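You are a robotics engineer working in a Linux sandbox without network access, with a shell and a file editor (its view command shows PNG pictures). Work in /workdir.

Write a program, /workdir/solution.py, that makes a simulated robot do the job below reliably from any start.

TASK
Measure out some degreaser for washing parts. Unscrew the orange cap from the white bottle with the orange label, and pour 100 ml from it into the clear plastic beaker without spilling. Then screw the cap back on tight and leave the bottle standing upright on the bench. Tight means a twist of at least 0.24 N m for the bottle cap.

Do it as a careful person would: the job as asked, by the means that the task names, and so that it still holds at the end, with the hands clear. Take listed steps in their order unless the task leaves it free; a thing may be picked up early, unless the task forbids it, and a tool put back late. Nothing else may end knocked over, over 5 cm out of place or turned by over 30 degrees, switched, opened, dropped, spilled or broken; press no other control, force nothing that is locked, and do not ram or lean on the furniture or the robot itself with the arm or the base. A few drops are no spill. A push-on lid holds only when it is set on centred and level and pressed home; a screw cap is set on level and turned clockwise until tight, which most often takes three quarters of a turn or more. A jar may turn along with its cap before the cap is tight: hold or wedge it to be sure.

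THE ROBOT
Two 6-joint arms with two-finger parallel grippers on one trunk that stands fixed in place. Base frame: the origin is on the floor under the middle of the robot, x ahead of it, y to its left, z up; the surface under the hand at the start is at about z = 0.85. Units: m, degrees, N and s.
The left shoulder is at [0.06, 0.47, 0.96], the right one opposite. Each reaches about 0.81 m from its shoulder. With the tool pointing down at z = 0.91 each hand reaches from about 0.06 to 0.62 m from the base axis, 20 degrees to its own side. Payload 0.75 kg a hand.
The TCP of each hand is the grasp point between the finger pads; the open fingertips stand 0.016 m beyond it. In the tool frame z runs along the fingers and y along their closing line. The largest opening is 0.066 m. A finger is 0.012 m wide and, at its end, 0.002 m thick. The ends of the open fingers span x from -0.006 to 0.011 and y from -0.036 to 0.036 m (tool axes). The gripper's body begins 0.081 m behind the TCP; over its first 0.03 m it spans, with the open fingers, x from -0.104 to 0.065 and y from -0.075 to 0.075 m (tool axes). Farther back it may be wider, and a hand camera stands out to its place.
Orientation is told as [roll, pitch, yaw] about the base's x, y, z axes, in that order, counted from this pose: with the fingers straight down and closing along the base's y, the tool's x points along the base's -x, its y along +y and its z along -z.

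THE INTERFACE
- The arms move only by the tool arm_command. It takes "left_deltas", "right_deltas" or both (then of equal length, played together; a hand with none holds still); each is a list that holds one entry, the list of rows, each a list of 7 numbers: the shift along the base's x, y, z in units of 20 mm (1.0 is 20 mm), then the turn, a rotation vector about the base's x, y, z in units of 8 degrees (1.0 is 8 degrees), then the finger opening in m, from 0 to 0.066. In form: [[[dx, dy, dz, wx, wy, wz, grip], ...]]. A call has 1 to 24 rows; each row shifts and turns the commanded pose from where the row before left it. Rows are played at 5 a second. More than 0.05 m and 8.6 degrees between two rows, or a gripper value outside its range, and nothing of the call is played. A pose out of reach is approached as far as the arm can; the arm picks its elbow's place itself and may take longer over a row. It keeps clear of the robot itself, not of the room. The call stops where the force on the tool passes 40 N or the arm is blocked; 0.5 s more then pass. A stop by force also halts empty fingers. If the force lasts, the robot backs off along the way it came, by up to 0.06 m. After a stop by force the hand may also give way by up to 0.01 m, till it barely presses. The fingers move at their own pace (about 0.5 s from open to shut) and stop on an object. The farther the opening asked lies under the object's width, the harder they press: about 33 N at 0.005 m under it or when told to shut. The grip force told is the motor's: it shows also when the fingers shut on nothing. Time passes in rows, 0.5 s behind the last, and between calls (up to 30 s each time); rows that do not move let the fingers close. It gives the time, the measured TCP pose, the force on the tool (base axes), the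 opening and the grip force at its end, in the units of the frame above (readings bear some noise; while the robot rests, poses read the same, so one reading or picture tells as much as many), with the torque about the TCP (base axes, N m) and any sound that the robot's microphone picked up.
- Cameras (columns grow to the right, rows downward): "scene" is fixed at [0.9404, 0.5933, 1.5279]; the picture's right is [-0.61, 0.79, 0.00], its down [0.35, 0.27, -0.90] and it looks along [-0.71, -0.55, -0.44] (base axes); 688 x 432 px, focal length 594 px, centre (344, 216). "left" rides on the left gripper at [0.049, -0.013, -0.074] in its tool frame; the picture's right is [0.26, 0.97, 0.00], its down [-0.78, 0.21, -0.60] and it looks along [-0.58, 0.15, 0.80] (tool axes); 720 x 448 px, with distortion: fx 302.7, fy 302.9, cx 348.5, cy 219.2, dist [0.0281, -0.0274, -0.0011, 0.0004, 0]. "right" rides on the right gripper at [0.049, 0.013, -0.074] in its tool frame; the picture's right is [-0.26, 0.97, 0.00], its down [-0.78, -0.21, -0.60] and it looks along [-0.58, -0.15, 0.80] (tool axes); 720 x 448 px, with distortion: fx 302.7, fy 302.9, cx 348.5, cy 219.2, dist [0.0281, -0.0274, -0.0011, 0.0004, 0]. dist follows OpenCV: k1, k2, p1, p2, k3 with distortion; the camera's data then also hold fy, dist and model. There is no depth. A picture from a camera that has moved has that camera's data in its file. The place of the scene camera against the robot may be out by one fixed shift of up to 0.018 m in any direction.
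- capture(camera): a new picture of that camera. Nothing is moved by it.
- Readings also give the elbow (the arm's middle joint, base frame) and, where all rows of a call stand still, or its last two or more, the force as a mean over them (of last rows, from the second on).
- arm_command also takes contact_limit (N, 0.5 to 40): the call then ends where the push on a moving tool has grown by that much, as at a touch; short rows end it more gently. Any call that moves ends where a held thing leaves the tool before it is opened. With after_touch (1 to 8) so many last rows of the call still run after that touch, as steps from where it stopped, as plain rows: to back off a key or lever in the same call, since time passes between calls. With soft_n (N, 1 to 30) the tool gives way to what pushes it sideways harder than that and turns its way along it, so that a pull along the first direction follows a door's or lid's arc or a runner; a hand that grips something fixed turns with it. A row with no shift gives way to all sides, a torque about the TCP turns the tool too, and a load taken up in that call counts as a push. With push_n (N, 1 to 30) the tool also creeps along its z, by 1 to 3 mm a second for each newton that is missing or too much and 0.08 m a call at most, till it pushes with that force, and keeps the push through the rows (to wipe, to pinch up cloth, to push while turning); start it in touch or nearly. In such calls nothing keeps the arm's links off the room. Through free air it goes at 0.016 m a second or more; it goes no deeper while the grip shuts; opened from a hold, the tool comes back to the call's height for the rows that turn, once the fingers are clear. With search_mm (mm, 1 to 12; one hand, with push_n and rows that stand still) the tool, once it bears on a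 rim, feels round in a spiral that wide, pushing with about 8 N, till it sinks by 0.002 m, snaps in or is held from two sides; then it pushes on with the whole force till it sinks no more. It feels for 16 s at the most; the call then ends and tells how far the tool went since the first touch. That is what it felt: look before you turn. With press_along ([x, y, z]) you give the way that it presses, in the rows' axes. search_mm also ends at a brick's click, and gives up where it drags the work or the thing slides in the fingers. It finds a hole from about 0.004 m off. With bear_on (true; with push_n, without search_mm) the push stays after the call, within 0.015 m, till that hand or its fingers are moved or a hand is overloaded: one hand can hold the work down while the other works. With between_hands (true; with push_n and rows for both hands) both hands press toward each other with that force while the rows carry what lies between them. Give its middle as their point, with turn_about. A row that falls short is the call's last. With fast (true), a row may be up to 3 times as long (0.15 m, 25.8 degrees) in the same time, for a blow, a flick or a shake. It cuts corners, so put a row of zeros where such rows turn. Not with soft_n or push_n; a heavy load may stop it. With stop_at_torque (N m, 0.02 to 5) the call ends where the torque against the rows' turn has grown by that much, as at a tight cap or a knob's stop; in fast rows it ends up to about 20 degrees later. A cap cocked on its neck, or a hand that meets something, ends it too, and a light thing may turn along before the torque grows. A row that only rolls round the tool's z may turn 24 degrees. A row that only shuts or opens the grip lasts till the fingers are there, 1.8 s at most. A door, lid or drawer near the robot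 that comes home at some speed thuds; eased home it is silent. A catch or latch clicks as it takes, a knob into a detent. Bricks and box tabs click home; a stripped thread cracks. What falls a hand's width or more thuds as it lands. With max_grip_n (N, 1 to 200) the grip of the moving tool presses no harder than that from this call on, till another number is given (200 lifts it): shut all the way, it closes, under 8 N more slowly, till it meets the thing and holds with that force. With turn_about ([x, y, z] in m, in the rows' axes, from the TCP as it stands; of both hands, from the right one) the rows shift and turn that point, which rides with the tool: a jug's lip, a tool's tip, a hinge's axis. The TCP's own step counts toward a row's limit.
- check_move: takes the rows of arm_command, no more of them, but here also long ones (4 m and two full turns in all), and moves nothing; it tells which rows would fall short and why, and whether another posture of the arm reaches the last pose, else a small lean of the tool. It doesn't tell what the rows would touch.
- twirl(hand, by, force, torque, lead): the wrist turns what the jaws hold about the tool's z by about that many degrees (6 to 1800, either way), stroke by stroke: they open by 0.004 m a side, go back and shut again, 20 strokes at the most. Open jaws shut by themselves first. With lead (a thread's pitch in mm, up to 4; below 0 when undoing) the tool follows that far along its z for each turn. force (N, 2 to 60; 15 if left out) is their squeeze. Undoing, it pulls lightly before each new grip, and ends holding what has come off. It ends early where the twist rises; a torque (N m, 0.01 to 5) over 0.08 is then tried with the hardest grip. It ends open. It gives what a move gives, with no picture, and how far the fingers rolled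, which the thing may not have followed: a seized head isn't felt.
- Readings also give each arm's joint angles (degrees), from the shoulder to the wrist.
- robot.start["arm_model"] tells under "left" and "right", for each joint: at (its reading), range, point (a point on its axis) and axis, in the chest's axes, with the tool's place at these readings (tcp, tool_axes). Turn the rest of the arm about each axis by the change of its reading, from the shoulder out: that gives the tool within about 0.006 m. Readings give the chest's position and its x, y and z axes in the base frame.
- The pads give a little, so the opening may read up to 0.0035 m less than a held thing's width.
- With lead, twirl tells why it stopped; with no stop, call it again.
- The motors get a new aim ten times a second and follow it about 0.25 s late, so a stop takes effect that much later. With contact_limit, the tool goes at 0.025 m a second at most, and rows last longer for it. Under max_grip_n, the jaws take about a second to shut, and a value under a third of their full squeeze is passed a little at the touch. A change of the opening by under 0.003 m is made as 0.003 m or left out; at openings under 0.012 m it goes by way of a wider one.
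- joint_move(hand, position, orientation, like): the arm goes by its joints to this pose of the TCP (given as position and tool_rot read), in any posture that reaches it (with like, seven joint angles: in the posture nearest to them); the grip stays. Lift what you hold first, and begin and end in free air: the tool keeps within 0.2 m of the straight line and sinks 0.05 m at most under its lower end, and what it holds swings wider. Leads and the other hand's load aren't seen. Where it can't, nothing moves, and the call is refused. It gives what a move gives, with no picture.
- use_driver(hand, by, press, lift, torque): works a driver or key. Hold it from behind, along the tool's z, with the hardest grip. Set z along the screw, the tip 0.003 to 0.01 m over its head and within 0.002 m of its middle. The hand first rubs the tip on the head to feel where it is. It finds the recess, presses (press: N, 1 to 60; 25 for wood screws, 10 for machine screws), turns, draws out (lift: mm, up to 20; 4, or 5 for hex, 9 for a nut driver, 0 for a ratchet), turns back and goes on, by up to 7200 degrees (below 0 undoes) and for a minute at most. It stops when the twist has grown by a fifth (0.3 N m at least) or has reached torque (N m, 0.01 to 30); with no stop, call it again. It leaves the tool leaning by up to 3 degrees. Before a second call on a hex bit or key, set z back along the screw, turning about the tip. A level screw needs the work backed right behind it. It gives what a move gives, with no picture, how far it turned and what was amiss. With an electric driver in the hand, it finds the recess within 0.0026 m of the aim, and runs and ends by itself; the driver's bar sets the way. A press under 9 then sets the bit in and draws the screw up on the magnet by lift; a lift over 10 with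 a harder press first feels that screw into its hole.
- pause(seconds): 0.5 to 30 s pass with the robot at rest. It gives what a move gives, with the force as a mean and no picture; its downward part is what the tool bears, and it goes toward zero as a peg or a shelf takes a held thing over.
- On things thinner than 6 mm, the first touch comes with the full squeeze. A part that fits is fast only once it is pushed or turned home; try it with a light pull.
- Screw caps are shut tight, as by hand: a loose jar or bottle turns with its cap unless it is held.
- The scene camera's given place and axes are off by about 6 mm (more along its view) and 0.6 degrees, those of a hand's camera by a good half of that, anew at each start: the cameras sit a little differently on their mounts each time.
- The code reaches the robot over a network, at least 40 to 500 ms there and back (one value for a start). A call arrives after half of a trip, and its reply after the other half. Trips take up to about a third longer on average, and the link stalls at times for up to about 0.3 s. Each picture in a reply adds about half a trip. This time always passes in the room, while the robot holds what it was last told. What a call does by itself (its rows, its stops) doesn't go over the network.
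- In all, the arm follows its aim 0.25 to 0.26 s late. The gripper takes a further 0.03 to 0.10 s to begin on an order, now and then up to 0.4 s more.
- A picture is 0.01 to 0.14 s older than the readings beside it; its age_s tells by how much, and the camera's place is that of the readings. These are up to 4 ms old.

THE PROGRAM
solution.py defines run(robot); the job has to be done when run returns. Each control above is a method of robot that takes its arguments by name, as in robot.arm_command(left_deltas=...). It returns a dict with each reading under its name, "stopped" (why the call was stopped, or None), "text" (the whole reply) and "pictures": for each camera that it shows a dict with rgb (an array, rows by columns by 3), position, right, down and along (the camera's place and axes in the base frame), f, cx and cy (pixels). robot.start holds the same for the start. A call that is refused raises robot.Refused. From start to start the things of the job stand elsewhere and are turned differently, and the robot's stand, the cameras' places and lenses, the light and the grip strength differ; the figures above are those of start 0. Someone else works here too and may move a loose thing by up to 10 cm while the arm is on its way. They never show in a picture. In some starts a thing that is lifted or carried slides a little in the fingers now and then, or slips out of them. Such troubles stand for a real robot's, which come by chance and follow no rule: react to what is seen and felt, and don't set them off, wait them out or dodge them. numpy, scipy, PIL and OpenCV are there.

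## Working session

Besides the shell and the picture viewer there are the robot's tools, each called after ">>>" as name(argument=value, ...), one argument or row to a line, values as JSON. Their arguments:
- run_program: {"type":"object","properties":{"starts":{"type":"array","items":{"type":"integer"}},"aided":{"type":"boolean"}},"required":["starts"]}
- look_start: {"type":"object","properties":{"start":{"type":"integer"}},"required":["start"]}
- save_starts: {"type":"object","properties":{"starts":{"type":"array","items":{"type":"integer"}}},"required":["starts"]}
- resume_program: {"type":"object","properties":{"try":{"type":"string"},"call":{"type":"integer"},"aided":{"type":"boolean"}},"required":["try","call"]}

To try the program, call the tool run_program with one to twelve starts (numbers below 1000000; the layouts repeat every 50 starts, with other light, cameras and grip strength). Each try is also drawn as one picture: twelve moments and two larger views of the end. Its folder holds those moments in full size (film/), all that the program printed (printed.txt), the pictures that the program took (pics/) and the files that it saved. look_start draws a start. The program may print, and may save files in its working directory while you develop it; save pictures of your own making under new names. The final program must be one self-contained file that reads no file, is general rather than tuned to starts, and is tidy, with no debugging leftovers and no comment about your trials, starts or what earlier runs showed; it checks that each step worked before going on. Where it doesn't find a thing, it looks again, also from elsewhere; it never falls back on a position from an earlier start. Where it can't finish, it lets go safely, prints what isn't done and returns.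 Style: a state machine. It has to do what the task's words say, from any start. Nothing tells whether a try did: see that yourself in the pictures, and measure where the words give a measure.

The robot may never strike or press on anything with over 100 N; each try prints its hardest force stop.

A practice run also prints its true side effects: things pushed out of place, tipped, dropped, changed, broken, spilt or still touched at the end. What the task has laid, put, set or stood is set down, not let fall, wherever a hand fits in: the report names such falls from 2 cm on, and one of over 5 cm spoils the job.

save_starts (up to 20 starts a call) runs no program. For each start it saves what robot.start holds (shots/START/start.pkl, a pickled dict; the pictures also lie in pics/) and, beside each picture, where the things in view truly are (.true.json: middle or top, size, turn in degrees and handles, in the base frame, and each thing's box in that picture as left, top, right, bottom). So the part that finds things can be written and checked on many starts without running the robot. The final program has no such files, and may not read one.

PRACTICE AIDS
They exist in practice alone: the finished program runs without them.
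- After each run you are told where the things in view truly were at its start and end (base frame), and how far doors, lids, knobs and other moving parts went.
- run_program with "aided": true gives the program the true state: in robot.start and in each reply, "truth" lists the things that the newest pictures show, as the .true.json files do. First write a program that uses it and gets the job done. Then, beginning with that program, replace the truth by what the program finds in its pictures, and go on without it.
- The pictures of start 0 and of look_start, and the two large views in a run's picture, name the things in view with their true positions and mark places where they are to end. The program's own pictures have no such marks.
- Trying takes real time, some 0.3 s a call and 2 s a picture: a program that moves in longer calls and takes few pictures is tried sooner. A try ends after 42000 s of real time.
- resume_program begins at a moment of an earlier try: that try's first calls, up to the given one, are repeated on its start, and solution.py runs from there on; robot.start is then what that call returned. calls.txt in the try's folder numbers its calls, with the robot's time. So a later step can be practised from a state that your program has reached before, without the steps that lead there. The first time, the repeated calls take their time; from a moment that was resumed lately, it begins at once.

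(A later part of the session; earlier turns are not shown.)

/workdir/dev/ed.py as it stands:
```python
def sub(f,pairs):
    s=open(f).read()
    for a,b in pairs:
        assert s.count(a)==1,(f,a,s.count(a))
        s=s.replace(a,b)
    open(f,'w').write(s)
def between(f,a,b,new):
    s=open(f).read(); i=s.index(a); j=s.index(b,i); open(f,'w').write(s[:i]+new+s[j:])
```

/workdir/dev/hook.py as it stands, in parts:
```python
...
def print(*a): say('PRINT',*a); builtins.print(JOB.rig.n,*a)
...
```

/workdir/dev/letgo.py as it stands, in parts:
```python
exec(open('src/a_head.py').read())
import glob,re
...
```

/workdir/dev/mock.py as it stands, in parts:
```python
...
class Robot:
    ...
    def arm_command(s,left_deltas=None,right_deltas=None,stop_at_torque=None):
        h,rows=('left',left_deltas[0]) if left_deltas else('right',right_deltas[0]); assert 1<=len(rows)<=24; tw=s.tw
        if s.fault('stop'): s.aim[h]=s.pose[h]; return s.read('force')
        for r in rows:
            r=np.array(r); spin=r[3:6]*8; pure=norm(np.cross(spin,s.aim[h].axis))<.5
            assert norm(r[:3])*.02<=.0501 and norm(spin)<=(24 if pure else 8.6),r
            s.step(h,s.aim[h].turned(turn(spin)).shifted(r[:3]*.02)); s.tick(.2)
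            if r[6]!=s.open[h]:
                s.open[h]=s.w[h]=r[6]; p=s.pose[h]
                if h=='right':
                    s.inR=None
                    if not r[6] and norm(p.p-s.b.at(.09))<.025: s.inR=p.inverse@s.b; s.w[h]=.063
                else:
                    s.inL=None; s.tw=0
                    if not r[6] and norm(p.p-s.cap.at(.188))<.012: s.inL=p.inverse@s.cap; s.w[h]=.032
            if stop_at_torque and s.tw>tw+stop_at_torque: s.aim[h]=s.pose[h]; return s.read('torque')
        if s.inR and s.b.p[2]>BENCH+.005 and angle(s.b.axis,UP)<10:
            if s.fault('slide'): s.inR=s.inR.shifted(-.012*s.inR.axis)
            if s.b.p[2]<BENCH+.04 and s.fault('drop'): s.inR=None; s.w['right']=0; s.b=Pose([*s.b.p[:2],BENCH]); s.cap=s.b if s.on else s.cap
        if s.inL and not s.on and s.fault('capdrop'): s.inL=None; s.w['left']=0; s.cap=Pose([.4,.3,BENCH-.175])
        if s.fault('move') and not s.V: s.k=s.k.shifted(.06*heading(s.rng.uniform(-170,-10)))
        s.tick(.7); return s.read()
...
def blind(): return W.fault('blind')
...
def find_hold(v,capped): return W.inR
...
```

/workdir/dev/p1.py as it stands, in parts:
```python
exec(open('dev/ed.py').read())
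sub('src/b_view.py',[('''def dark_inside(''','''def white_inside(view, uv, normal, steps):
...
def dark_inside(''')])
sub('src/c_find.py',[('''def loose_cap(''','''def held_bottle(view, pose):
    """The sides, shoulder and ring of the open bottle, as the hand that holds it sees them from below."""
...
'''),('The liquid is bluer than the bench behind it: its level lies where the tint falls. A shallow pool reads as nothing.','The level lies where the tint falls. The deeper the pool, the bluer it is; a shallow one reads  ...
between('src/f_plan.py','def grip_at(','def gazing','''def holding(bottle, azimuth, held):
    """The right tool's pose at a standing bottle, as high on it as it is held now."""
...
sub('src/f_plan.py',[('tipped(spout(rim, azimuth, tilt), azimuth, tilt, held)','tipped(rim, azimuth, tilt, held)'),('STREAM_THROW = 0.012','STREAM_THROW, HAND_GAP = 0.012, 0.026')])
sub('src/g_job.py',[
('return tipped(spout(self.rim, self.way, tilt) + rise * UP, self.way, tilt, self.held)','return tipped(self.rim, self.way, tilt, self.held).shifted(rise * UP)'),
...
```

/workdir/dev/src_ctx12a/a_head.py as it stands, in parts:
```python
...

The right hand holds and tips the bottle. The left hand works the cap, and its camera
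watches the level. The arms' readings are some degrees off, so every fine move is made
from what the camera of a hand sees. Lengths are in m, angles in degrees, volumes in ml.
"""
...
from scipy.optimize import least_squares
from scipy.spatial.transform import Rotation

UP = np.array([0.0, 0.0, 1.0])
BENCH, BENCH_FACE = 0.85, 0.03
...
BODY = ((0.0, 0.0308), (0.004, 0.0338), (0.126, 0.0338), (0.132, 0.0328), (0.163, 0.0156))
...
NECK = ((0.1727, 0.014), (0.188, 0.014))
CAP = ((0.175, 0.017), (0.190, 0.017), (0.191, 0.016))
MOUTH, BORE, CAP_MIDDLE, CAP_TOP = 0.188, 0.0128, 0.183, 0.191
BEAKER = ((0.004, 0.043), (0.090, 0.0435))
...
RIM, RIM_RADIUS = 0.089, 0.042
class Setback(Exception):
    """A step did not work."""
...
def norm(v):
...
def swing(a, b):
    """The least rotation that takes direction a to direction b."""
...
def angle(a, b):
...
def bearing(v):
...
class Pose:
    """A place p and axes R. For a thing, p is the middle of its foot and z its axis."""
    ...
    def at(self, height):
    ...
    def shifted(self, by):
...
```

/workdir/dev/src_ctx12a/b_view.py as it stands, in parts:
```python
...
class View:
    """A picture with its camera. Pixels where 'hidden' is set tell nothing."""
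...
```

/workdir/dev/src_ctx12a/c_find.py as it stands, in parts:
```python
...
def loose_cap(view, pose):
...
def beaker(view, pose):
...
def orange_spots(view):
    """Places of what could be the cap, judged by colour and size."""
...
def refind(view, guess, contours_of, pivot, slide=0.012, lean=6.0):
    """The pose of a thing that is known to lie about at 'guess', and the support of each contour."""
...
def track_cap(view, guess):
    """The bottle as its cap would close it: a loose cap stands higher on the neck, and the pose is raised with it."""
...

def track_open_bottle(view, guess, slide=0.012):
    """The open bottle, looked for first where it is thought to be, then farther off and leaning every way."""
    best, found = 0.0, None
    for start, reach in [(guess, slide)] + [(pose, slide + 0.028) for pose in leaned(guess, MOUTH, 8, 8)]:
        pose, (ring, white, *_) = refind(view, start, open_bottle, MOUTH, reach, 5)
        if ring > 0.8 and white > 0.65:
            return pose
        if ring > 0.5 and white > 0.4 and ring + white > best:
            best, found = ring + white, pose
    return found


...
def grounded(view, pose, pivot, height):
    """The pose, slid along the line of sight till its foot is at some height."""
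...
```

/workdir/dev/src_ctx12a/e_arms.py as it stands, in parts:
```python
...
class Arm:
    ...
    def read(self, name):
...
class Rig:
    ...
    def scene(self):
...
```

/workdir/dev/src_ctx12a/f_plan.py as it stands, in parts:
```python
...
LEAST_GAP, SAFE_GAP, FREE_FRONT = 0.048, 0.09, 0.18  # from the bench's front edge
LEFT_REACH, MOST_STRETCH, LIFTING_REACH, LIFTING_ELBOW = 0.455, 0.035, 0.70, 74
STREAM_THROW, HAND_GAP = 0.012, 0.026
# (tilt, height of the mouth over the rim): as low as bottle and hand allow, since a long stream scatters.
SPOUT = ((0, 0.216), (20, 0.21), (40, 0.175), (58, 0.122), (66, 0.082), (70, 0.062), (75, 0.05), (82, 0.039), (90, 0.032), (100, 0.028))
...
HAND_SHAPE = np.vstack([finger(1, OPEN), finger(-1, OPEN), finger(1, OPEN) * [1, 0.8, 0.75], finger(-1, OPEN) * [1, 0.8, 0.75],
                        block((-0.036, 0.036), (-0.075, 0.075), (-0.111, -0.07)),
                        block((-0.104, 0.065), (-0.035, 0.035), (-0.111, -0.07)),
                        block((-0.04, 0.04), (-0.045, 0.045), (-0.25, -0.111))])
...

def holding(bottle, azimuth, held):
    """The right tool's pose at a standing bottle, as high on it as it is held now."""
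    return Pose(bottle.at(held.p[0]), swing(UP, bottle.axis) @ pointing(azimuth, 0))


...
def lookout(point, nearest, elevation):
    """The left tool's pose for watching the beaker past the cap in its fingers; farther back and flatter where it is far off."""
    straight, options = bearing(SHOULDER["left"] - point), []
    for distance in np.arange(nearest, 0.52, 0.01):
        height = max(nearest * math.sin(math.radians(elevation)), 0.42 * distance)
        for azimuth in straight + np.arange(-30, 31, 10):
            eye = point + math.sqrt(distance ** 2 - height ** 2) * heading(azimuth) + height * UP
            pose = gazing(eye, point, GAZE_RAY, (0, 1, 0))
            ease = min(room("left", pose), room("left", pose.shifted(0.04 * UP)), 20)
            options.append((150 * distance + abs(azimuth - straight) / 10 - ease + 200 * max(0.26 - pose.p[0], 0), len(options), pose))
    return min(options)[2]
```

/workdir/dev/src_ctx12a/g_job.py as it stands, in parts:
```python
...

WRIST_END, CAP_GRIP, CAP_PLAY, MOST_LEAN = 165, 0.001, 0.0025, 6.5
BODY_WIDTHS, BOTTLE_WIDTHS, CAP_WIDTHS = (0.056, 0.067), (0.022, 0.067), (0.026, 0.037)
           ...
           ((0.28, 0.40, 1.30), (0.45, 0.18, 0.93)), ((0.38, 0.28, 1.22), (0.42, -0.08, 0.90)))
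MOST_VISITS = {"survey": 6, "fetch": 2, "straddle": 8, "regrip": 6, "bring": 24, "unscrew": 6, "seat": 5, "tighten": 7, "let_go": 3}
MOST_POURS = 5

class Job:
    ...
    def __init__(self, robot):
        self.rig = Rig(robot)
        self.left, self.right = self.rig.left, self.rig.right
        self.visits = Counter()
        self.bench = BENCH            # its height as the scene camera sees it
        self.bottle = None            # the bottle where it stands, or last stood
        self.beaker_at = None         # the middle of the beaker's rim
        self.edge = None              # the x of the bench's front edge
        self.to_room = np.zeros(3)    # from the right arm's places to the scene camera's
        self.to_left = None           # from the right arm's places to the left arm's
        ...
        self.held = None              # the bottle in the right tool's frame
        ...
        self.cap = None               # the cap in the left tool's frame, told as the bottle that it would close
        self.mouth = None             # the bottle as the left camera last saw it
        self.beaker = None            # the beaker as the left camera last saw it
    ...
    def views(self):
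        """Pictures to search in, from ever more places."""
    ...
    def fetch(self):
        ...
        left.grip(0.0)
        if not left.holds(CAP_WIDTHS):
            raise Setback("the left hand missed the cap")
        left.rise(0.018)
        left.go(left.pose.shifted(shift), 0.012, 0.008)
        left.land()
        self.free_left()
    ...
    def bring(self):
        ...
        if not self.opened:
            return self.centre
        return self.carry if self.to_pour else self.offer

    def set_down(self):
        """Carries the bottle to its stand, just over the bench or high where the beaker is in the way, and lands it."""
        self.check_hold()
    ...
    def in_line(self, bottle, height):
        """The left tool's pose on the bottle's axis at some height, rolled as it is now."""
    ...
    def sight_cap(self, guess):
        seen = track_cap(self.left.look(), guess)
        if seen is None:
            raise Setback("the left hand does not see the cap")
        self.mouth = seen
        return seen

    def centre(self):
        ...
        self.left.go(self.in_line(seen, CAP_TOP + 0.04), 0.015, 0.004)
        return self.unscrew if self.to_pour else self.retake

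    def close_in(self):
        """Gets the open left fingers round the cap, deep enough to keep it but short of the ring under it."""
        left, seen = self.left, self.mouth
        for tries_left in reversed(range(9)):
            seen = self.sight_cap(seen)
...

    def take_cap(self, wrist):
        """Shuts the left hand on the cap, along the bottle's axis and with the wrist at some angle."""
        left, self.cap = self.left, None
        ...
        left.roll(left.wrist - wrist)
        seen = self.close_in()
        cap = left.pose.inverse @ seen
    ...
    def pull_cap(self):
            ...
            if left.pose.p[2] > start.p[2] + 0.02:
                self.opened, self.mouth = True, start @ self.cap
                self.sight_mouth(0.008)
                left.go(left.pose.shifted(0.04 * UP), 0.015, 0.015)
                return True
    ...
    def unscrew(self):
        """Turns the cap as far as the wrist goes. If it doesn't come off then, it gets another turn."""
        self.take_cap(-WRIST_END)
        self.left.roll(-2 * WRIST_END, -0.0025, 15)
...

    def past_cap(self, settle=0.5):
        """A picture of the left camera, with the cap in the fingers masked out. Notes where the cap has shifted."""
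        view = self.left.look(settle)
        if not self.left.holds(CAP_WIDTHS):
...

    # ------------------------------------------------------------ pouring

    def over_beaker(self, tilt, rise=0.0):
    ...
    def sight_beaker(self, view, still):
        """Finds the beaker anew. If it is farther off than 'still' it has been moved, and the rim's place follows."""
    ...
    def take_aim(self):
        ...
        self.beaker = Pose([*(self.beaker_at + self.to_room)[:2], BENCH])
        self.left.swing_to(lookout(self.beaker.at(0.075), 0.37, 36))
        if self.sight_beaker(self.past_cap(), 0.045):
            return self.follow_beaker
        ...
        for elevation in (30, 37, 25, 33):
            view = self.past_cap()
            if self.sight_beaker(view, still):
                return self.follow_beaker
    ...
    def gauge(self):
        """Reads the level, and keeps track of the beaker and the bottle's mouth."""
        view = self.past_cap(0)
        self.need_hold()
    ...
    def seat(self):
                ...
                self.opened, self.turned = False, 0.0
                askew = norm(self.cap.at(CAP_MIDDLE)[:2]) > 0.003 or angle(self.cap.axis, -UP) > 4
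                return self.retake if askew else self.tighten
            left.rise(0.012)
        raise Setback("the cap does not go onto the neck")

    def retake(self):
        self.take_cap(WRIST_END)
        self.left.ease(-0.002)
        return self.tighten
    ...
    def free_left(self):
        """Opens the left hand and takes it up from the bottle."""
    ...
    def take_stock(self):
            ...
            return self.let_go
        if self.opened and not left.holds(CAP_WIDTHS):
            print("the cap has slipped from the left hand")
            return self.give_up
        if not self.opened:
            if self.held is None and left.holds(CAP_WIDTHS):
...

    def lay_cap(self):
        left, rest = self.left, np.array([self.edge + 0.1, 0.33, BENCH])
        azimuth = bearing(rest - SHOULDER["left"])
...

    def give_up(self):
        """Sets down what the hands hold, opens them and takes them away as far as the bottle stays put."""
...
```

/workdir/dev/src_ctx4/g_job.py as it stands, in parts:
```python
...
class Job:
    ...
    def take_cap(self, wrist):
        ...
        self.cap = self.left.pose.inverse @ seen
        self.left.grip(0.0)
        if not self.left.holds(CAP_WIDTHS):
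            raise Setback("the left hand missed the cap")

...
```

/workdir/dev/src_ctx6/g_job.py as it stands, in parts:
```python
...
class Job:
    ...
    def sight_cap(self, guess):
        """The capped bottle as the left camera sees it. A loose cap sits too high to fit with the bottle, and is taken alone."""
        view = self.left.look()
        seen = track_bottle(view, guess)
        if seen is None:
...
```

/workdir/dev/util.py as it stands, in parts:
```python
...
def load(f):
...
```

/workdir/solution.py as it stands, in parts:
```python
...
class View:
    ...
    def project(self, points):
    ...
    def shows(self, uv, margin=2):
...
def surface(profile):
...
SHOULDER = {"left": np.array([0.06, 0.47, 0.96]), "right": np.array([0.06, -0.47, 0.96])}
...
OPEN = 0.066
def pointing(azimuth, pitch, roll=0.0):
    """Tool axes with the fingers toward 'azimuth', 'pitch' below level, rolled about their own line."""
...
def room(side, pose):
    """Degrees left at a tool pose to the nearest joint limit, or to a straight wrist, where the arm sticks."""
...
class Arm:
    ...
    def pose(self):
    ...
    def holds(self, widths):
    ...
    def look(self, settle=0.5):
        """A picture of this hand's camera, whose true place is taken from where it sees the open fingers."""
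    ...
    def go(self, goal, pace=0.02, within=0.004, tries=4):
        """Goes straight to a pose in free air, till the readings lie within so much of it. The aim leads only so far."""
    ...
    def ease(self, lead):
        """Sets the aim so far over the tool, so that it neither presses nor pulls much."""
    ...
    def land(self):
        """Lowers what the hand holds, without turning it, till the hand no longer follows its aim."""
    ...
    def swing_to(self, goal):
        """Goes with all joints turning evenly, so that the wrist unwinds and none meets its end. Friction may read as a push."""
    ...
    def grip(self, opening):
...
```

View /tmp/m.png

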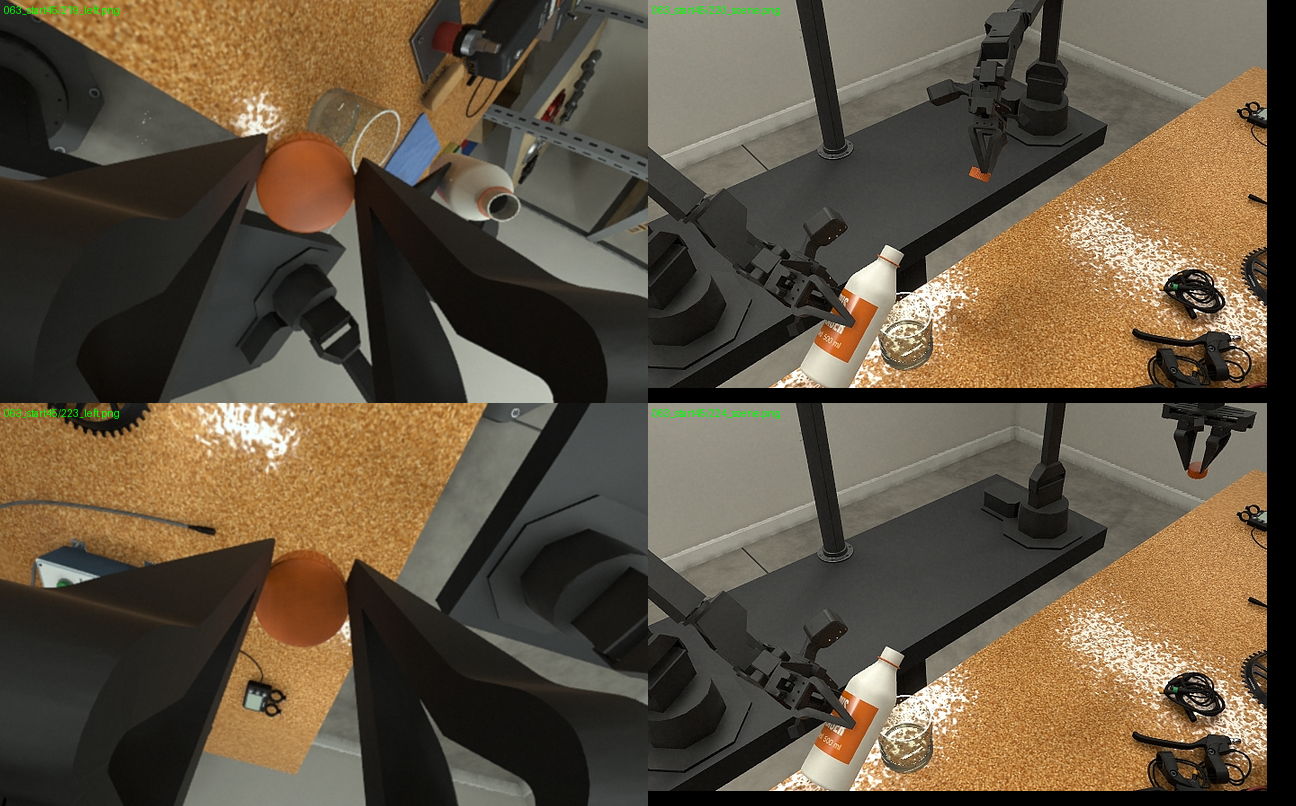

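```bash
cd /workdir; python3 - <<'EOF'
import re,glob
import numpy as np
n=0
for f in sorted(glob.glob('runs/0[4-6]*_start*/log.txt')):
    s=open(f).read()
    if 'gauge' not in s: continue
    caps=[np.array([float(x) for x in m.split()]) for m in re.findall(r'sight_mouth cap \[([^\]]*)\]',s)]
    g=[np.array([float(x) for x in m.split()]) for m in re.findall(r'gauge .* cap=\[([^\]]*)\]',s)]
    ws=[float(w) for w in re.findall(r'(?:pull_cap \w+|hook gap=\S+) left .*? w=([\d.]+)',s)]
    if len(caps)<2: continue
    n+=1
    print(f.split('/')[1][:12].ljust(12),'z0 %.1f'%caps[0][2],'g0 %.1f g1 %.1f'%(g[0][2],g[-1][2]) if g else '','offer',np.round(caps[1]-caps[0],1),ws[:3])
print(n)
EOF
```

```text
041_start10  z0 0.4  offer [-0.4 -0.2  3.1] [0.0324, 0.032, 0.032]
041_start11  z0 2.0  offer [ 0.5  0.  -0.3] [0.0325, 0.0319]
041_start12  z0 3.8  offer [-0.6 -0.5  8.3] [0.0326, 0.0323]
041_start16  z0 -0.1  offer [-0.1  0.1  3.5] [0.0318, 0.0318, 0.0318]
041_start17  z0 4.8  offer [-0.9 -0.4 -0.1] [0.0319, 0.0319, 0.0319]
041_start19  z0 2.7  offer [-0.2  0.2  0.3] [0.0319, 0.0319]
041_start28  z0 3.6  offer [ 0.1  0.1 -0.1] [0.0322, 0.0318, 0.0318]
041_start3   z0 3.5  offer [-0.2  0.  -0.3] [0.0323, 0.0323]
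041_start8   z0 2.6  offer [-0.8 -0.1  0.9] [0.032, 0.0318]
042_start0   z0 3.0 g0 3.8 g1 4.2 offer [ 0.2 -0.1  0.5] [0.0319, 0.0319]
042_start1   z0 3.7 g0 4.2 g1 4.1 offer [-0.1 -0.2  0.1] [0.032, 0.032]
042_start13  z0 2.7 g0 3.2 g1 3.0 offer [-0.1  0.   0.6] [0.0324, 0.0319]
042_start14  z0 1.0 g0 1.8 g1 1.8 offer [-0.2 -0.   0.2] [0.032, 0.032]
042_start15  z0 2.7 g0 3.2 g1 3.2 offer [ 0.  -0.   0.1] [0.0325, 0.0325]
042_start2   z0 0.8 g0 4.8 g1 4.6 offer [-1.2 -0.1  3.6] [0.032, 0.032]
042_start22  z0 4.1 g0 3.9 g1 4.4 offer [-0.1  0.1  0.1] [0.0319, 0.0319]
042_start4   z0 1.9 g0 1.7 g1 1.4 offer [-0.1  0.   0.1] [0.032, 0.0318, 0.0318]
042_start5   z0 4.5 g0 4.5 g1 4.6 offer [ 0.2 -0.2  0.2] [0.0321, 0.0319]
042_start6   z0 1.7 g0 2.2 g1 2.0 offer [-0.2  0.2  0.4] [0.0324, 0.0324, 0.0324]
042_start7   z0 2.5 g0 3.3 g1 3.1 offer [-0.3 -0.1  0.6] [0.0317, 0.0319]
043_start10  z0 3.2 g0 4.1 g1 3.9 offer [ 1.4 -0.   0. ] [0.0324, 0.032]
043_start11  z0 1.3 g0 3.1 g1 3.2 offer [-0.5 -0.   1.7] [0.0319, 0.0319]
043_start12  z0 3.0 g0 3.4 g1 3.3 offer [ 0.4 -0.2  0. ] [0.032, 0.032, 0.032]
043_start16  z0 3.5 g0 3.6 g1 3.8 offer [-0.6  0.   0.4] [0.0318, 0.0318]
043_start17  z0 3.2 g0 5.5 g1 5.1 offer [-0.3  0.5  1.4] [0.0322, 0.0319]
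043_start18  z0 0.8 g0 1.2 g1 1.2 offer [ 0.2 -0.1  0.3] [0.0324, 0.0324]
043_start19  z0 2.3 g0 2.7 g1 2.6 offer [-0.1 -0.3  0.4] [0.0319, 0.0319]
043_start2   z0 2.4 g0 4.6 g1 4.2 offer [-0.4 -0.3  1.5] [0.032, 0.0317]
043_start20  z0 2.7 g0 3.0 g1 3.0 offer [-0.6 -0.   0.2] [0.0319, 0.0318]
043_start21  z0 2.9 g0 3.8 g1 3.9 offer [0.1 0.  0.8] [0.0319, 0.0319]
043_start3   z0 4.5 g0 4.9 g1 4.7 offer [ 0.2  0.1 -0.3] [0.0318, 0.0318]
043_start9   z0 3.0 g0 3.8 g1 3.7 offer [-0.3 -0.3  0.2] [0.0323, 0.0323]
044_start1   z0 2.9 g0 3.9 g1 3.6 offer [0.  0.1 0.4] [0.032, 0.032]
044_start14  z0 2.2 g0 2.7 g1 2.8 offer [-0.5  0.4  0.1] [0.032, 0.0317, 0.0317]
044_start23  z0 3.1 g0 4.2 g1 3.6 offer [-0.5 -0.   1. ] [0.0319, 0.0319]
044_start24  z0 2.3 g0 3.2 g1 2.9 offer [-0.5 -0.3  0.7] [0.0319, 0.0318, 0.0318]
044_start25  z0 3.5 g0 3.5 g1 3.9 offer [-0.4 -0.  -0.1] [0.0319, 0.0317, 0.0317]
044_start26  z0 3.5 g0 5.6 g1 5.1 offer [-0.1  0.2  1.3] [0.0319, 0.0319]
044_start27  z0 0.3 g0 3.1 g1 3.1 offer [-0.4  0.3  2.2] [0.0321, 0.0319, 0.0319]
044_start6   z0 1.4 g0 1.8 g1 2.0 offer [-0.1  0.5  0.4] [0.0324, 0.0324]
049_start27  z0 3.0 g0 3.7 g1 3.9 offer [-0.1  0.2  0.9] [0.0321, 0.0319, 0.0319]
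049_start28  z0 3.3 g0 3.1 g1 3.3 offer [-0.1  0.   0.1] [0.0318, 0.0318, 0.0318]
049_start54  z0 3.7 g0 3.9 g1 4.1 offer [-1.7  0.7  1.3] [0.0324, 0.0324, 0.0324]
049_start55  z0 1.9 g0 3.2 g1 3.1 offer [-0.2  0.5  0.9] [0.0319, 0.0319, 0.0319]
049_start57  z0 2.2 g0 3.3 g1 2.8 offer [ 0.   0.2 -0.1] [0.032, 0.032]
049_start58  z0 2.5 g0 3.1 g1 3.0 offer [-0.1 -0.1  0.1] [0.0318, 0.0318]
049_start6   z0 -0.0 g0 0.5 g1 0.3 offer [-0.5 -0.1  0.4] [0.0322, 0.0322]
049_start63  z0 2.6 g0 3.1 g1 2.6 offer [0.1 0.3 0.2] [0.0323, 0.0326]
049_start65  z0 2.5 g0 3.3 g1 3.1 offer [-0.1  0.2  0.2] [0.0325, 0.0325, 0.0325]
049_start72  z0 1.2 g0 3.8 g1 3.7 offer [-0.6 -0.4  3. ] [0.0319, 0.0319]
053_start13  z0 0.9 g0 2.8 g1 2.8 offer [-0.3  0.3  2. ] [0.0319, 0.0318]
053_start16  z0 0.3 g0 1.8 g1 2.1 offer [-0.   0.2  2.9] [0.0318, 0.0318]
053_start2   z0 1.7 g0 3.0 g1 2.9 offer [-0.8  0.3  2.3] [0.032, 0.0317]
053_start22  z0 4.8 g0 5.4 g1 5.4 offer [-0.3  0.1  0.2] [0.0323, 0.0323]
053_start24  z0 3.1 g0 3.1 g1 3.0 offer [-0.8 -0.   0.1] [0.0319, 0.0318]
053_start26  z0 2.2 g0 5.5 g1 5.3 offer [-0.7 -0.1  2.9] [0.0319, 0.0319]
053_start28  z0 1.2 g0 3.7 g1 4.1 offer [-0.4  0.4  2.9] [0.0323, 0.0319]
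053_start5   z0 0.3 g0 0.5 g1 0.9 offer [ 0.1 -0.1  0.1] [0.0323, 0.0323, 0.0323]
053_start54  z0 4.6 g0 5.3 g1 5.4 offer [-3.6  0.1  8.7] [0.0324, 0.0321, 0.0321]
053_start55  z0 0.6 g0 5.1 g1 5.1 offer [-0.4 -0.2  4.1] [0.0324, 0.0319]
053_start8   z0 3.0 g0 3.8 g1 3.5 offer [-0.7  0.2  0.4] [0.0325, 0.0318, 0.0318]
053_start9   z0 3.0 g0 3.1 g1 3.4 offer [-0.1 -0.   0. ] [0.0323, 0.0323]
054_start31  z0 3.4 g0 4.8 g1 4.3 offer [0.4 0.5 0.4] [0.032, 0.0318, 0.0318]
054_start32  z0 2.3 g0 2.6 g1 2.7 offer [-0.3 -0.3 -0.1] [0.0321, 0.032, 0.032]
054_start33  z0 1.1 g0 1.6 g1 1.2 offer [-0.3 -0.1  0.2] [0.0318, 0.0318, 0.0318]
054_start34  z0 -0.9 g0 -0.5 g1 -0.6 offer [-0.  -0.1 -0.2] [0.0318, 0.0318]
054_start35  z0 2.8 g0 3.2 g1 3.1 offer [0.4 0.3 0.2] [0.0317, 0.0317, 0.0317]
054_start36  z0 3.4 g0 3.2 g1 3.0 offer [-0.1 -0.2 -0.3] [0.0323, 0.0322]
054_start37  z0 2.0 g0 4.0 g1 3.9 offer [-0.8  0.3  2. ] [0.0319, 0.0318]
054_start38  z0 3.3 g0 3.4 g1 3.2 offer [-0.1  0.4  0.2] [0.0319, 0.0319, 0.0319]
054_start39  z0 0.3 g0 4.4 g1 4.4 offer [-1.6 -0.1  3.6] [0.0323, 0.0319, 0.0319]
056_start13  z0 2.1 g0 3.3 g1 3.4 offer [-0.   0.3  1.2] [0.0318, 0.0318, 0.0318]
056_start2   z0 3.7 g0 4.6 g1 4.2 offer [-0.  -0.1  0.2] [0.032, 0.032]
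056_start26  z0 2.8 g0 3.5 g1 3.5 offer [0.  0.1 1.8] [0.0323, 0.0319]
056_start30  z0 2.8 g0 4.8 g1 4.4 offer [-0.1  0.5  1.4] [0.0318, 0.0318]
056_start31  z0 2.8 g0 3.4 g1 3.7 offer [0.7 0.3 0.6] [0.032, 0.0318]
056_start32  z0 2.8 g0 3.4 g1 3.5 offer [ 0.1 -0.1  0.2] [0.0321, 0.0321]
056_start34  z0 3.3 g0 3.7 g1 3.6 offer [-0.2 -0.1  0.1] [0.0318, 0.0318]
056_start35  z0 1.9 g0 1.7 g1 2.0 offer [-0.4  0.3  0.9] [0.032, 0.0317]
056_start38  z0 2.6 g0 3.2 g1 2.9 offer [ 0.  -0.1  0.2] [0.0319, 0.0319]
056_start5   z0 3.0 g0 3.1 g1 3.5 offer [ 0.1  0.2 -0. ] [0.0322, 0.0321]
056_start80  z0 2.9 g0 3.8 g1 3.6 offer [-0.1  0.1 -0.1] [0.0319, 0.0318]
056_start9   z0 1.9 g0 2.3 g1 2.4 offer [-0.5  0.  -0.1] [0.0323, 0.0323]
061_start103 z0 2.3 g0 3.3 g1 3.0 offer [0.  0.4 0.3] [0.0318, 0.0318]
061_start105 z0 3.2 g0 2.9 g1 3.2 offer [ 0.2 -0.3  0.9] [0.0323, 0.032]
061_start109 z0 3.3 g0 3.8 g1 3.4 offer [0. 0. 1.] [0.0324, 0.032]
061_start113 z0 0.7 g0 0.9 g1 0.8 offer [-0.  -0.6  0.2] [0.0323, 0.0323]
061_start116 z0 3.6 g0 3.6 g1 3.6 offer [-0.  -0.1  0.9] [0.0319, 0.0319]
061_start119 z0 2.8 g0 3.1 g1 3.0 offer [0.1 0.1 0.2] [0.0319, 0.0319]
061_start122 z0 3.4 g0 3.8 g1 3.7 offer [-0.2  0.1 -0.3] [0.0319, 0.0319]
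061_start126 z0 3.5 g0 3.7 g1 3.8 offer [-1.2 -0.1  1.2] [0.0321, 0.0317]
061_start127 z0 2.2 g0 2.6 g1 2.8 offer [-0.  -0.1  0.4] [0.0323, 0.032]
061_start128 z0 4.0 g0 4.1 g1 4.1 offer [ 0.9 -0.3 -0.5] [0.0323, 0.0318]
061_start130 z0 1.9 g0 4.5 g1 4.4 offer [0.5 0.  2.3] [0.0323, 0.0319]
061_start137 z0 3.1 g0 3.4 g1 3.6 offer [0.  0.2 0.1] [0.0324, 0.0324]
95
```

```bash
cd /workdir
python3 - <<'EOF'
exec(open('dev/ed.py').read())
sub('src/a_head.py',[("The right hand holds and tips the bottle. The left hand works the cap, and its camera\nwatches the level. The arms' readings are some degrees off, so every fine move is made\nfrom what the camera of a hand sees. Lengths are in m, angles in degrees, volumes in ml.",
"The right hand holds and tips the bottle. The left hand works the cap, which lies on the\nbench meanwhile, and its camera watches the level. The arms' readings are some degrees off,\nso every fine move is made from what the camera of a hand sees.\nLengths are in m, angles in degrees, volumes in ml."),
("from scipy.spatial.transform","from scipy.spatial.distance import cdist\nfrom scipy.spatial.transform")])
sub('src/c_find.py',[("def track_open_bottle(",'''def find_lying_cap(view, guess):
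    """The cap on the bench, looked for first where it is thought to be and then all over the picture; None if it isn't seen."""
    middle = guess.at(CAP_MIDDLE)
    for spot in [middle] + sorted(orange_spots(view), key=lambda other: norm(other - middle)):
        if abs(spot[2] - middle[2]) < 0.02 + 0.12 * norm(spot - view.eye) and view.shows(view.project(spot)):
            pose, (sure,) = refind(view, guess.shifted(spot - middle), loose_cap, CAP_MIDDLE, 0.012, 1.0)
            if sure > 0.75 and len(loose_cap(view, pose)[0][0]) > 40:
                return guess.shifted(pose.at(CAP_MIDDLE) - middle)
    return None


def track_open_bottle(''')])
sub('src/f_plan.py',[("STREAM_THROW, HAND_GAP = 0.012, 0.026","STREAM_THROW, HAND_GAP = 0.012, 0.026\nWRIST_END, OVER_BOTTLE = 165, 0.24"),
("def holding(",'''def way_down(cap, things):
    """The left tool's pose at a cap on the bench, rolled so that the hand keeps clear of some points."""
    for roll in range(15 - WRIST_END, WRIST_END, 30):
        tool = Pose(cap.at(CAP_TOP), swing(UP, cap.axis) @ pointing(bearing(cap.p - SHOULDER["left"]), 90, roll))
        reached = min(room("left", tool), room("left", tool.shifted(OVER_BOTTLE * UP))) > 4
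        if reached and cdist(tool.place(HAND_SHAPE), things).min() > 0.015:
            return tool
    raise Setback("the left hand has no way to the cap's place")


def holding(''')])
g='src/g_job.py'
sub(g,[("WRIST_END, CAP_GRIP, CAP_PLAY, MOST_LEAN = 165, 0.001","CAP_GRIP, CAP_PLAY, MOST_LEAN = 0.001"),
('"unscrew": 6, "seat": 5, "tighten": 7, "let_go": 3}','"unscrew": 6,\n               "lay_cap": 4, "seek_cap": 3, "pick_cap": 7, "seat": 5, "tighten": 7, "let_go": 3}'),
("        self.mouth = None  ","        self.lying = None             # the cap's place on the bench as the left arm reads it, told alike\n        self.mouth = None  "),
("""            return self.centre
        return self.carry if self.to_pour else self.offer
""","""            return self.centre
        if self.to_pour:
            return self.lay_cap if self.cap else self.carry
        return self.offer if self.cap else self.pick_cap
"""),
("""        seen = track_cap(self.left.look(), guess)
        if seen is None:
            raise Setback("the left hand does not see the cap")
        self.mouth = seen
        return seen
""","""        seen = (find_lying_cap if self.opened else track_cap)(self.left.look(), guess)
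        if seen is None:
            raise Setback("the left hand does not see the cap")
        if self.opened:
            self.lying = seen
        else:
            self.mouth = seen
        return seen
"""),
("""    def close_in(self):
        \"\"\"Gets the open left fingers round the cap, deep enough to keep it but short of the ring under it.\"\"\"
        left, seen = self.left, self.mouth
""","""    def close_in(self, seen):
        \"\"\"Gets the open left fingers round the cap, deep enough to keep it but short of what is under it.\"\"\"
        left = self.left
"""),
("""    def take_cap(self, wrist):
        \"\"\"Shuts the left hand on the cap, along the bottle's axis and with the wrist at some angle.\"\"\"""",
"""    def take_cap(self, guess, wrist):
        \"\"\"Shuts the left hand on the cap, along its axis and with the wrist at some angle.\"\"\""""),
("seen = self.close_in()","seen = self.close_in(guess)"),
("""        if not left.holds(CAP_WIDTHS):
            raise Setback("the left hand missed the cap")
        self.cap = cap
""","""        if not left.holds(CAP_WIDTHS):
            left.grip(OPEN)
            raise Setback("the left hand missed the cap")
        self.cap = cap
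"""),
("""                self.opened, self.mouth = True, start @ self.cap
""","""                self.opened, self.mouth = True, start @ self.cap
                self.lying = self.beside_bottle()
"""),
("self.take_cap(-WRIST_END)","self.take_cap(self.mouth, -WRIST_END)"),
("""            return self.unscrew
        return self.carry if self.to_pour else self.offer
""","""            return self.unscrew
        return self.lay_cap if self.to_pour else self.offer
"""),
("""    def past_cap(self, settle=0.5):""","""    def past_cap(self):"""),
("view = self.left.look(settle)","view = self.left.look()"),
("""    # ------------------------------------------------------------ pouring
""","""    # ------------------------------------------------------------ the cap on the bench

    def beside_bottle(self):
        \"\"\"A place for the cap on the bench's free front, with room for the left hand. The bottle shows which way is up.\"\"\"
        place = np.array([self.edge + SAFE_GAP, self.bottle.p[1] + 0.19, self.bottle.p[2]]) + self.to_left
        return Pose(place - CAP[0][0] * self.mouth.axis, self.mouth.R)

    def over_place(self):
        \"\"\"Takes the left hand, higher than the bottle, over the cap's place. Returns its pose down there.\"\"\"
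        left, things = self.left, (self.bottle.place(surface(BODY + NECK)), self.right.pose.place(HAND_SHAPE),
                                   surface(BEAKER) + self.beaker_at - RIM * UP)
        tool = way_down(self.lying, np.vstack(things) + self.to_left)
        high = tool.shifted(OVER_BOTTLE * UP)
        left.go(left.pose.shifted(max(high.p[2] - left.pose.p[2], 0) * UP), 0.02, 0.02, 2)
        left.swing_to(high)
        return tool

    def lay_cap(self):
        \"\"\"Sets the cap down, so that it is safe while the left hand is busy watching.\"\"\"
        left = self.left
        left.go(self.over_place().shifted(0.025 * UP), 0.02, 0.005)
        left.land()
        if not left.holds(CAP_WIDTHS):
            raise Setback("the cap is not in the left hand")
        left.ease(0.004)
        self.lying = self.lying.shifted((left.pose @ self.cap).at(CAP_MIDDLE) - self.lying.at(CAP_MIDDLE))
        self.free_left()
        self.sight_cap(self.lying)
        return self.carry

    def seek_cap(self):
        \"\"\"Looks for the cap all over the bench.\"\"\"
        for view in self.views():
            shift = np.zeros(3) if view.on_hand else self.to_room - self.to_left + (self.bench - self.bottle.p[2]) * UP
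            guess = self.lying.shifted(shift)
            seen = find_lying_cap(view, guess)
            if seen:
                self.lying = grounded(view, seen, CAP_MIDDLE, guess.p[2]).shifted(-shift)
                return self.pick_cap
        raise Setback("the cap is not to be seen")

    def pick_cap(self):
        left, last = self.left, self.lying
        left.grip(OPEN)
        self.over_place()
        view = left.look()
        seen = find_lying_cap(view, last)
        if seen is None:
            return self.seek_cap
        self.lying = grounded(view, seen, CAP_MIDDLE, last.p[2])
        if norm(self.lying.p - last.p) > 0.03:
            return self.pick_cap
        left.go(self.in_line(self.lying, CAP_TOP + 0.045), 0.02, 0.004)
        self.take_cap(self.lying, left.wrist)
        left.go(left.pose.shifted(OVER_BOTTLE * UP), 0.015, 0.015)
        self.past_cap()
        return self.offer

    # ------------------------------------------------------------ pouring
"""),
("""        self.left.swing_to(lookout(self.beaker.at(0.075), 0.37, 36))
        if self.sight_beaker(self.past_cap(), 0.045):""","""        self.left.grip(0.0)
        self.left.swing_to(lookout(self.beaker.at(0.075), 0.37, 36))
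        if self.sight_beaker(self.left.look(), 0.045):"""),
("""            view = self.past_cap()
            if self.sight_beaker(view, still):""","""            view = self.left.look()
            if self.sight_beaker(view, still):"""),
("""        view = self.past_cap()
        if self.sight_beaker(view, 0.03):""","""        view = self.left.look()
        if self.sight_beaker(view, 0.03):"""),
("view = self.past_cap(0)","view = self.left.look(0)"),
("""                askew = norm(self.cap.at(CAP_MIDDLE)[:2]) > 0.003 or angle(self.cap.axis, -UP) > 4
                return self.retake if askew else self.tighten
""","""                return self.retake
"""),
("""    def retake(self):
        self.take_cap(WRIST_END)""","""    def retake(self):
        \"\"\"Lets the cap settle on the neck and takes it anew, in line with the bottle.\"\"\"
        self.take_cap(self.mouth, WRIST_END)"""),
("""        if self.opened and not left.holds(CAP_WIDTHS):
            print("the cap has slipped from the left hand")
            return self.give_up
""","""        if self.opened and self.cap and not left.holds(CAP_WIDTHS):
            print("the cap has slipped from the left hand")
            self.cap = None
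"""),
])
between(g,"    def lay_cap(self):\n        left, rest","    def give_up","")
sub('src/f_plan.py',[("for watching the beaker past the cap in its fingers;","for watching the beaker past its shut fingers;")])
EOF
dev/mk.sh; python3 /tmp/unused.py; cp dev/solution_062.py solution.py; sed -n 60,140p dev/mock.py; ls runs/044_start29/pics runs/044_start8/pics 2>/dev/null | tail -8; cat dev/util.py | head -40
```

```text
unused defs ['__init__', '__matmul__']
unused attrs []
138 1984
        if s.fault('move') and not s.V: s.k=s.k.shifted(.06*heading(s.rng.uniform(-170,-10)))
        s.tick(.7); return s.read()
    def pause(s,seconds): s.tick(seconds+.2); return s.read()
    def joint_move(s,hand,position,orientation,like):
        if s.fault('refuse'): raise s.Refused('no way')
        s.step(hand,Pose(position,Rotation.from_euler('xyz',orientation,degrees=True).as_matrix()@DOWN)); s.tick(3); s.up=s.up and hand!='right'; return s.read()
    def capture(s,camera):
        s.tick(.8); r=s.read(); p=s.pose.get(camera); eye=[.94,.59,1.53] if p is None else p.place(CAMERA)
        A=np.eye(3) if p is None else (p.R@np.array([[.256,.9667,0],[-.7762,.2055,-.596],[-.5763,.1526,.803]]).T).T
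        r['pictures']={camera:dict(rgb=np.zeros((448,720,3),np.uint8),position=np.array(eye),right=A[0],down=A[1],along=A[2],f=302.,cx=348,cy=219)}; return r
def blind(): return W.fault('blind')
def find_bottle(v): return W.b if W.on and not blind() else None
def find_beaker(v,near=None): return None if blind() else W.k
def track_beaker(v,g): return None if blind() else W.k
def refind(v,g,model,pivot,slide=0,lean=0):
    if model is loose_cap: return W.cap,[.8]
    n=2 if getattr(model,"func",model) is closed_bottle or from_below(v,W.b) else 3
    return (W.k if model is beaker else W.b),[0 if blind() else .9]*n
def find_hold(v,capped): return W.inR
def find_leaning(v,g,h,c): return None if blind() else W.b
def camera_error(v,t): return np.zeros(3),.9
def edge_gap(v,foot): return None if blind() else foot.p[0]-W.edge
def wall_tint(v,p): return 0.
def volume_of(t):
    v=W.V+W.rng.gauss(0,5 if angle(W.b.axis,UP)-W.onset-W.V/17>0 else 1); return v if W.V>25 and not blind() else 0.
out=[]
def print(*a): out.append(' '.join(map(str,a)))
import builtins
for name,f in (('none',{}),('slide',{'slide':.08}),('drop',{'drop':.05}),('capdrop',{'capdrop':.02}),('move',{'move':.01}),('blind',{'blind':.02}),('stop',{'stop':.01}),('refuse',{'refuse':.3}),('fetch',{})):
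    res=[]
    for seed in range(int(sys.argv[2]) if len(sys.argv)>2 else 4):
        t=truth(seed+3); b=np.array(t['degreaser bottle']['centre']); b=b if name!='fetch' else np.array([.6,.14,0])
        W=Robot(b,t['wash beaker']['centre'],f,76+3*(seed%5),seed); out.clear(); run(W)
        res.append(f"V={W.V:.0f} th={W.thread*W.on:.0f} t={W.t:.0f} n={len(out)-1}"+('' if out[-1].startswith('Done') else ' FAIL '+' | '.join(x[:60] for x in out[-3:])))
    builtins.print(name,*res,sep='; ')
131_left.json
131_left.png
135_scene.json
135_scene.png
136_left.json
136_left.png
162_scene.json
162_scene.png
import json,glob,pickle,numpy as np,cv2
from PIL import Image
def load(f):
    c=json.load(open(f[:-4]+'.json'))
    c={k:(np.array(v) if isinstance(v,list) else v) for k,v in c.items()}
    c['rgb']=np.array(Image.open(f).convert('RGB')); return c
def truth(s): return {t['name']:t for c in('scene','left','right') for t in json.load(open(f'shots/{s}/pics/000_{c}.true.json'))['things']}
def sheet(ims,cols,out='dev/v.png'):
    h=max(i.shape[0] for i in ims); w=max(i.shape[1] for i in ims)
    M=np.zeros((h*((len(ims)+cols-1)//cols),w*cols,3),np.uint8)
    for k,i in enumerate(ims): M[(k//cols)*h:(k//cols)*h+i.shape[0],(k%cols)*w:(k%cols)*w+i.shape[1]]=i if i.ndim==3 else i[...,None]
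    Image.fromarray(M).save(out)
COL=[(0,0,0),(230,25,75),(60,180,75),(0,130,200),(245,130,48),(145,30,180),(70,200,200),(240,50,230),(128,128,0),(128,0,0),(0,0,128),(128,128,128)]
def plot(curves,w=780,h=420,xstep=5,title=''):
    im=np.full((h,w,3),255,np.uint8); xs=np.concatenate([c[0] for c in curves]); ys=np.concatenate([c[1] for c in curves])
    x0,x1,y0,y1=xs.min(),xs.max(),np.nanmin(ys),np.nanmax(ys)+1e-9
    X=lambda x:(np.asarray(x)-x0)/(x1-x0)*(w-50)+45; Y=lambda y:h-20-(np.asarray(y)-y0)/(y1-y0)*(h-30)
    for x in np.arange(np.ceil(x0/xstep)*xstep,x1,xstep): cv2.line(im,(int(X(x)),0),(int(X(x)),h-18),(220,)*3); cv2.putText(im,f'{x:g}',(int(X(x))-8,h-5),0,.4,(0,0,0))
    st=10**np.floor(np.log10((y1-y0)/2.5))
    if (y1-y0)/st>12: st*=2
    for y in np.arange(np.ceil(y0/st)*st,y1,st): cv2.line(im,(45,int(Y(y))),(w,int(Y(y))),(220,)*3); cv2.putText(im,f'{y:.3g}',(0,int(Y(y))+4),0,.4,(0,0,0))
    for k,c in enumerate(curves):
        cv2.polylines(im,[np.round(np.c_[X(c[0]),Y(np.nan_to_num(c[1]))]*16).astype(np.int32)],False,COL[k%12],1,cv2.LINE_AA,4)
        if len(c)>2: cv2.putText(im,str(c[2]),(w-60,14+14*k),0,.45,COL[k%12])
    cv2.putText(im,title,(60,14),0,.5,(0,0,0)); return im
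```

```bash
cd /workdir; python3 - <<'EOF'
exec(open('dev/ed.py').read())
sub('dev/mock.py',[("def find_hold(v,capped)","def find_lying_cap(v,g): return None if blind() or W.on or W.inL or norm((v.eye-W.cap.p)[:2])>.3 and v.on_hand else Pose(W.cap.p,g.R)\ndef find_hold(v,capped)"),
("s.cap=Pose([.4,.3,BENCH-.175])","s.cap=Pose([s.edge+.06,s.rng.uniform(.28,.5),BENCH-.175])"),
("{'capdrop':.02}","{'capdrop':.04}"),
("    res=[]\n","    if len(sys.argv)>3 and name not in sys.argv[3:]: continue\n    res=[]\n")])
EOF
cat src/*.py > /tmp/new.py; (timeout 500 python3 dev/mock.py /tmp/new.py 6 none capdrop 2>&1 | cut -c1-900) & (timeout 500 python3 dev/mock.py /tmp/new.py 5 stop blind 2>&1 | cut -c1-900) &
cat > dev/t44.py <<'EOF'
import glob,sys
exec(open('/tmp/new.py').read()); exec(open('dev/util.py').read())
g=Pose([.4,.33,BENCH-.175])
for f in sorted(glob.glob('runs/044_start29/pics/*.png'))[-5:]+sorted(glob.glob('runs/044_start8/pics/*.png'))[-5:]:
    v=View(load(f)); r=find_lying_cap(v,g); print(f, r and r.at(CAP_MIDDLE).round(3), len(orange_spots(v)))
n=0
for f in sorted(glob.glob('runs/06[12]_start*/pics/*scene.png')):
    v=View(load(f)); r=find_lying_cap(v,g); n+=1
    if r: print('FP',f,r.at(CAP_MIDDLE).round(3))
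print(n)
EOF
timeout 500 python3 dev/t44.py; wait
```

```text
runs/044_start29/pics/109_left.png None 6
runs/044_start29/pics/113_scene.png None 4
runs/044_start29/pics/129_scene.png [0.436 0.454 0.848] 6
runs/044_start29/pics/132_left.png None 8
runs/044_start29/pics/152_scene.png [0.432 0.464 0.841] 5
runs/044_start8/pics/124_left.png [ 0.508 -0.289  0.915] 12
runs/044_start8/pics/131_left.png None 14
runs/044_start8/pics/135_scene.png [ 0.285 -0.081  0.841] 6
runs/044_start8/pics/136_left.png [ 0.306 -0.073  0.852] 12
runs/044_start8/pics/162_scene.png [ 0.277 -0.083  0.833] 5
FP runs/061_start116/pics/223_scene.png [ 0.604 -0.335  0.908]
FP runs/061_start127/pics/035_scene.png [0.436 0.184 1.011]
FP runs/062_start43/pics/224_scene.png [0.3   0.666 1.069]
FP runs/062_start43/pics/241_scene.png [0.295 0.672 1.071]
FP runs/062_start44/pics/000_scene.png [0.39  0.186 1.014]
FP runs/062_start44/pics/106_scene.png [0.315 0.602 1.043]
FP runs/062_start44/pics/239_scene.png [0.33  0.566 1.064]
FP runs/062_start44/pics/255_scene.png [0.316 0.595 1.053]
275
blind; V=98 th=281 t=442 n=1; V=101 th=281 t=520 n=2; V=99 th=281 t=464 n=1; V=101 th=281 t=474 n=1; V=99 th=281 t=421 n=1
stop; V=99 th=281 t=459 n=1; V=99 th=281 t=335 n=0; V=103 th=281 t=350 n=0; V=99 th=281 t=353 n=0; V=97 th=281 t=683 n=4
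none; V=100 th=281 t=354 n=0; V=99 th=281 t=336 n=0; V=103 th=281 t=350 n=0; V=99 th=281 t=357 n=0; V=99 th=281 t=347 n=0; V=101 th=281 t=337 n=0
capdrop; V=100 th=281 t=349 n=2; V=0 th=0 t=258 n=5 FAIL unscrew: the left hand missed the cap | unscrew: the left hand missed the cap | Not done: the dose is not poured (about 0 ml are in the beak; V=103 th=281 t=350 n=0; V=98 th=281 t=372 n=2; V=99 th=281 t=404 n=2; V=100 th=0 t=391 n=8 FAIL seat: the cap is not in the left hand | the cap has slipped from the left hand | Not done: the cap is not screwed back on tight; the bottle w
```

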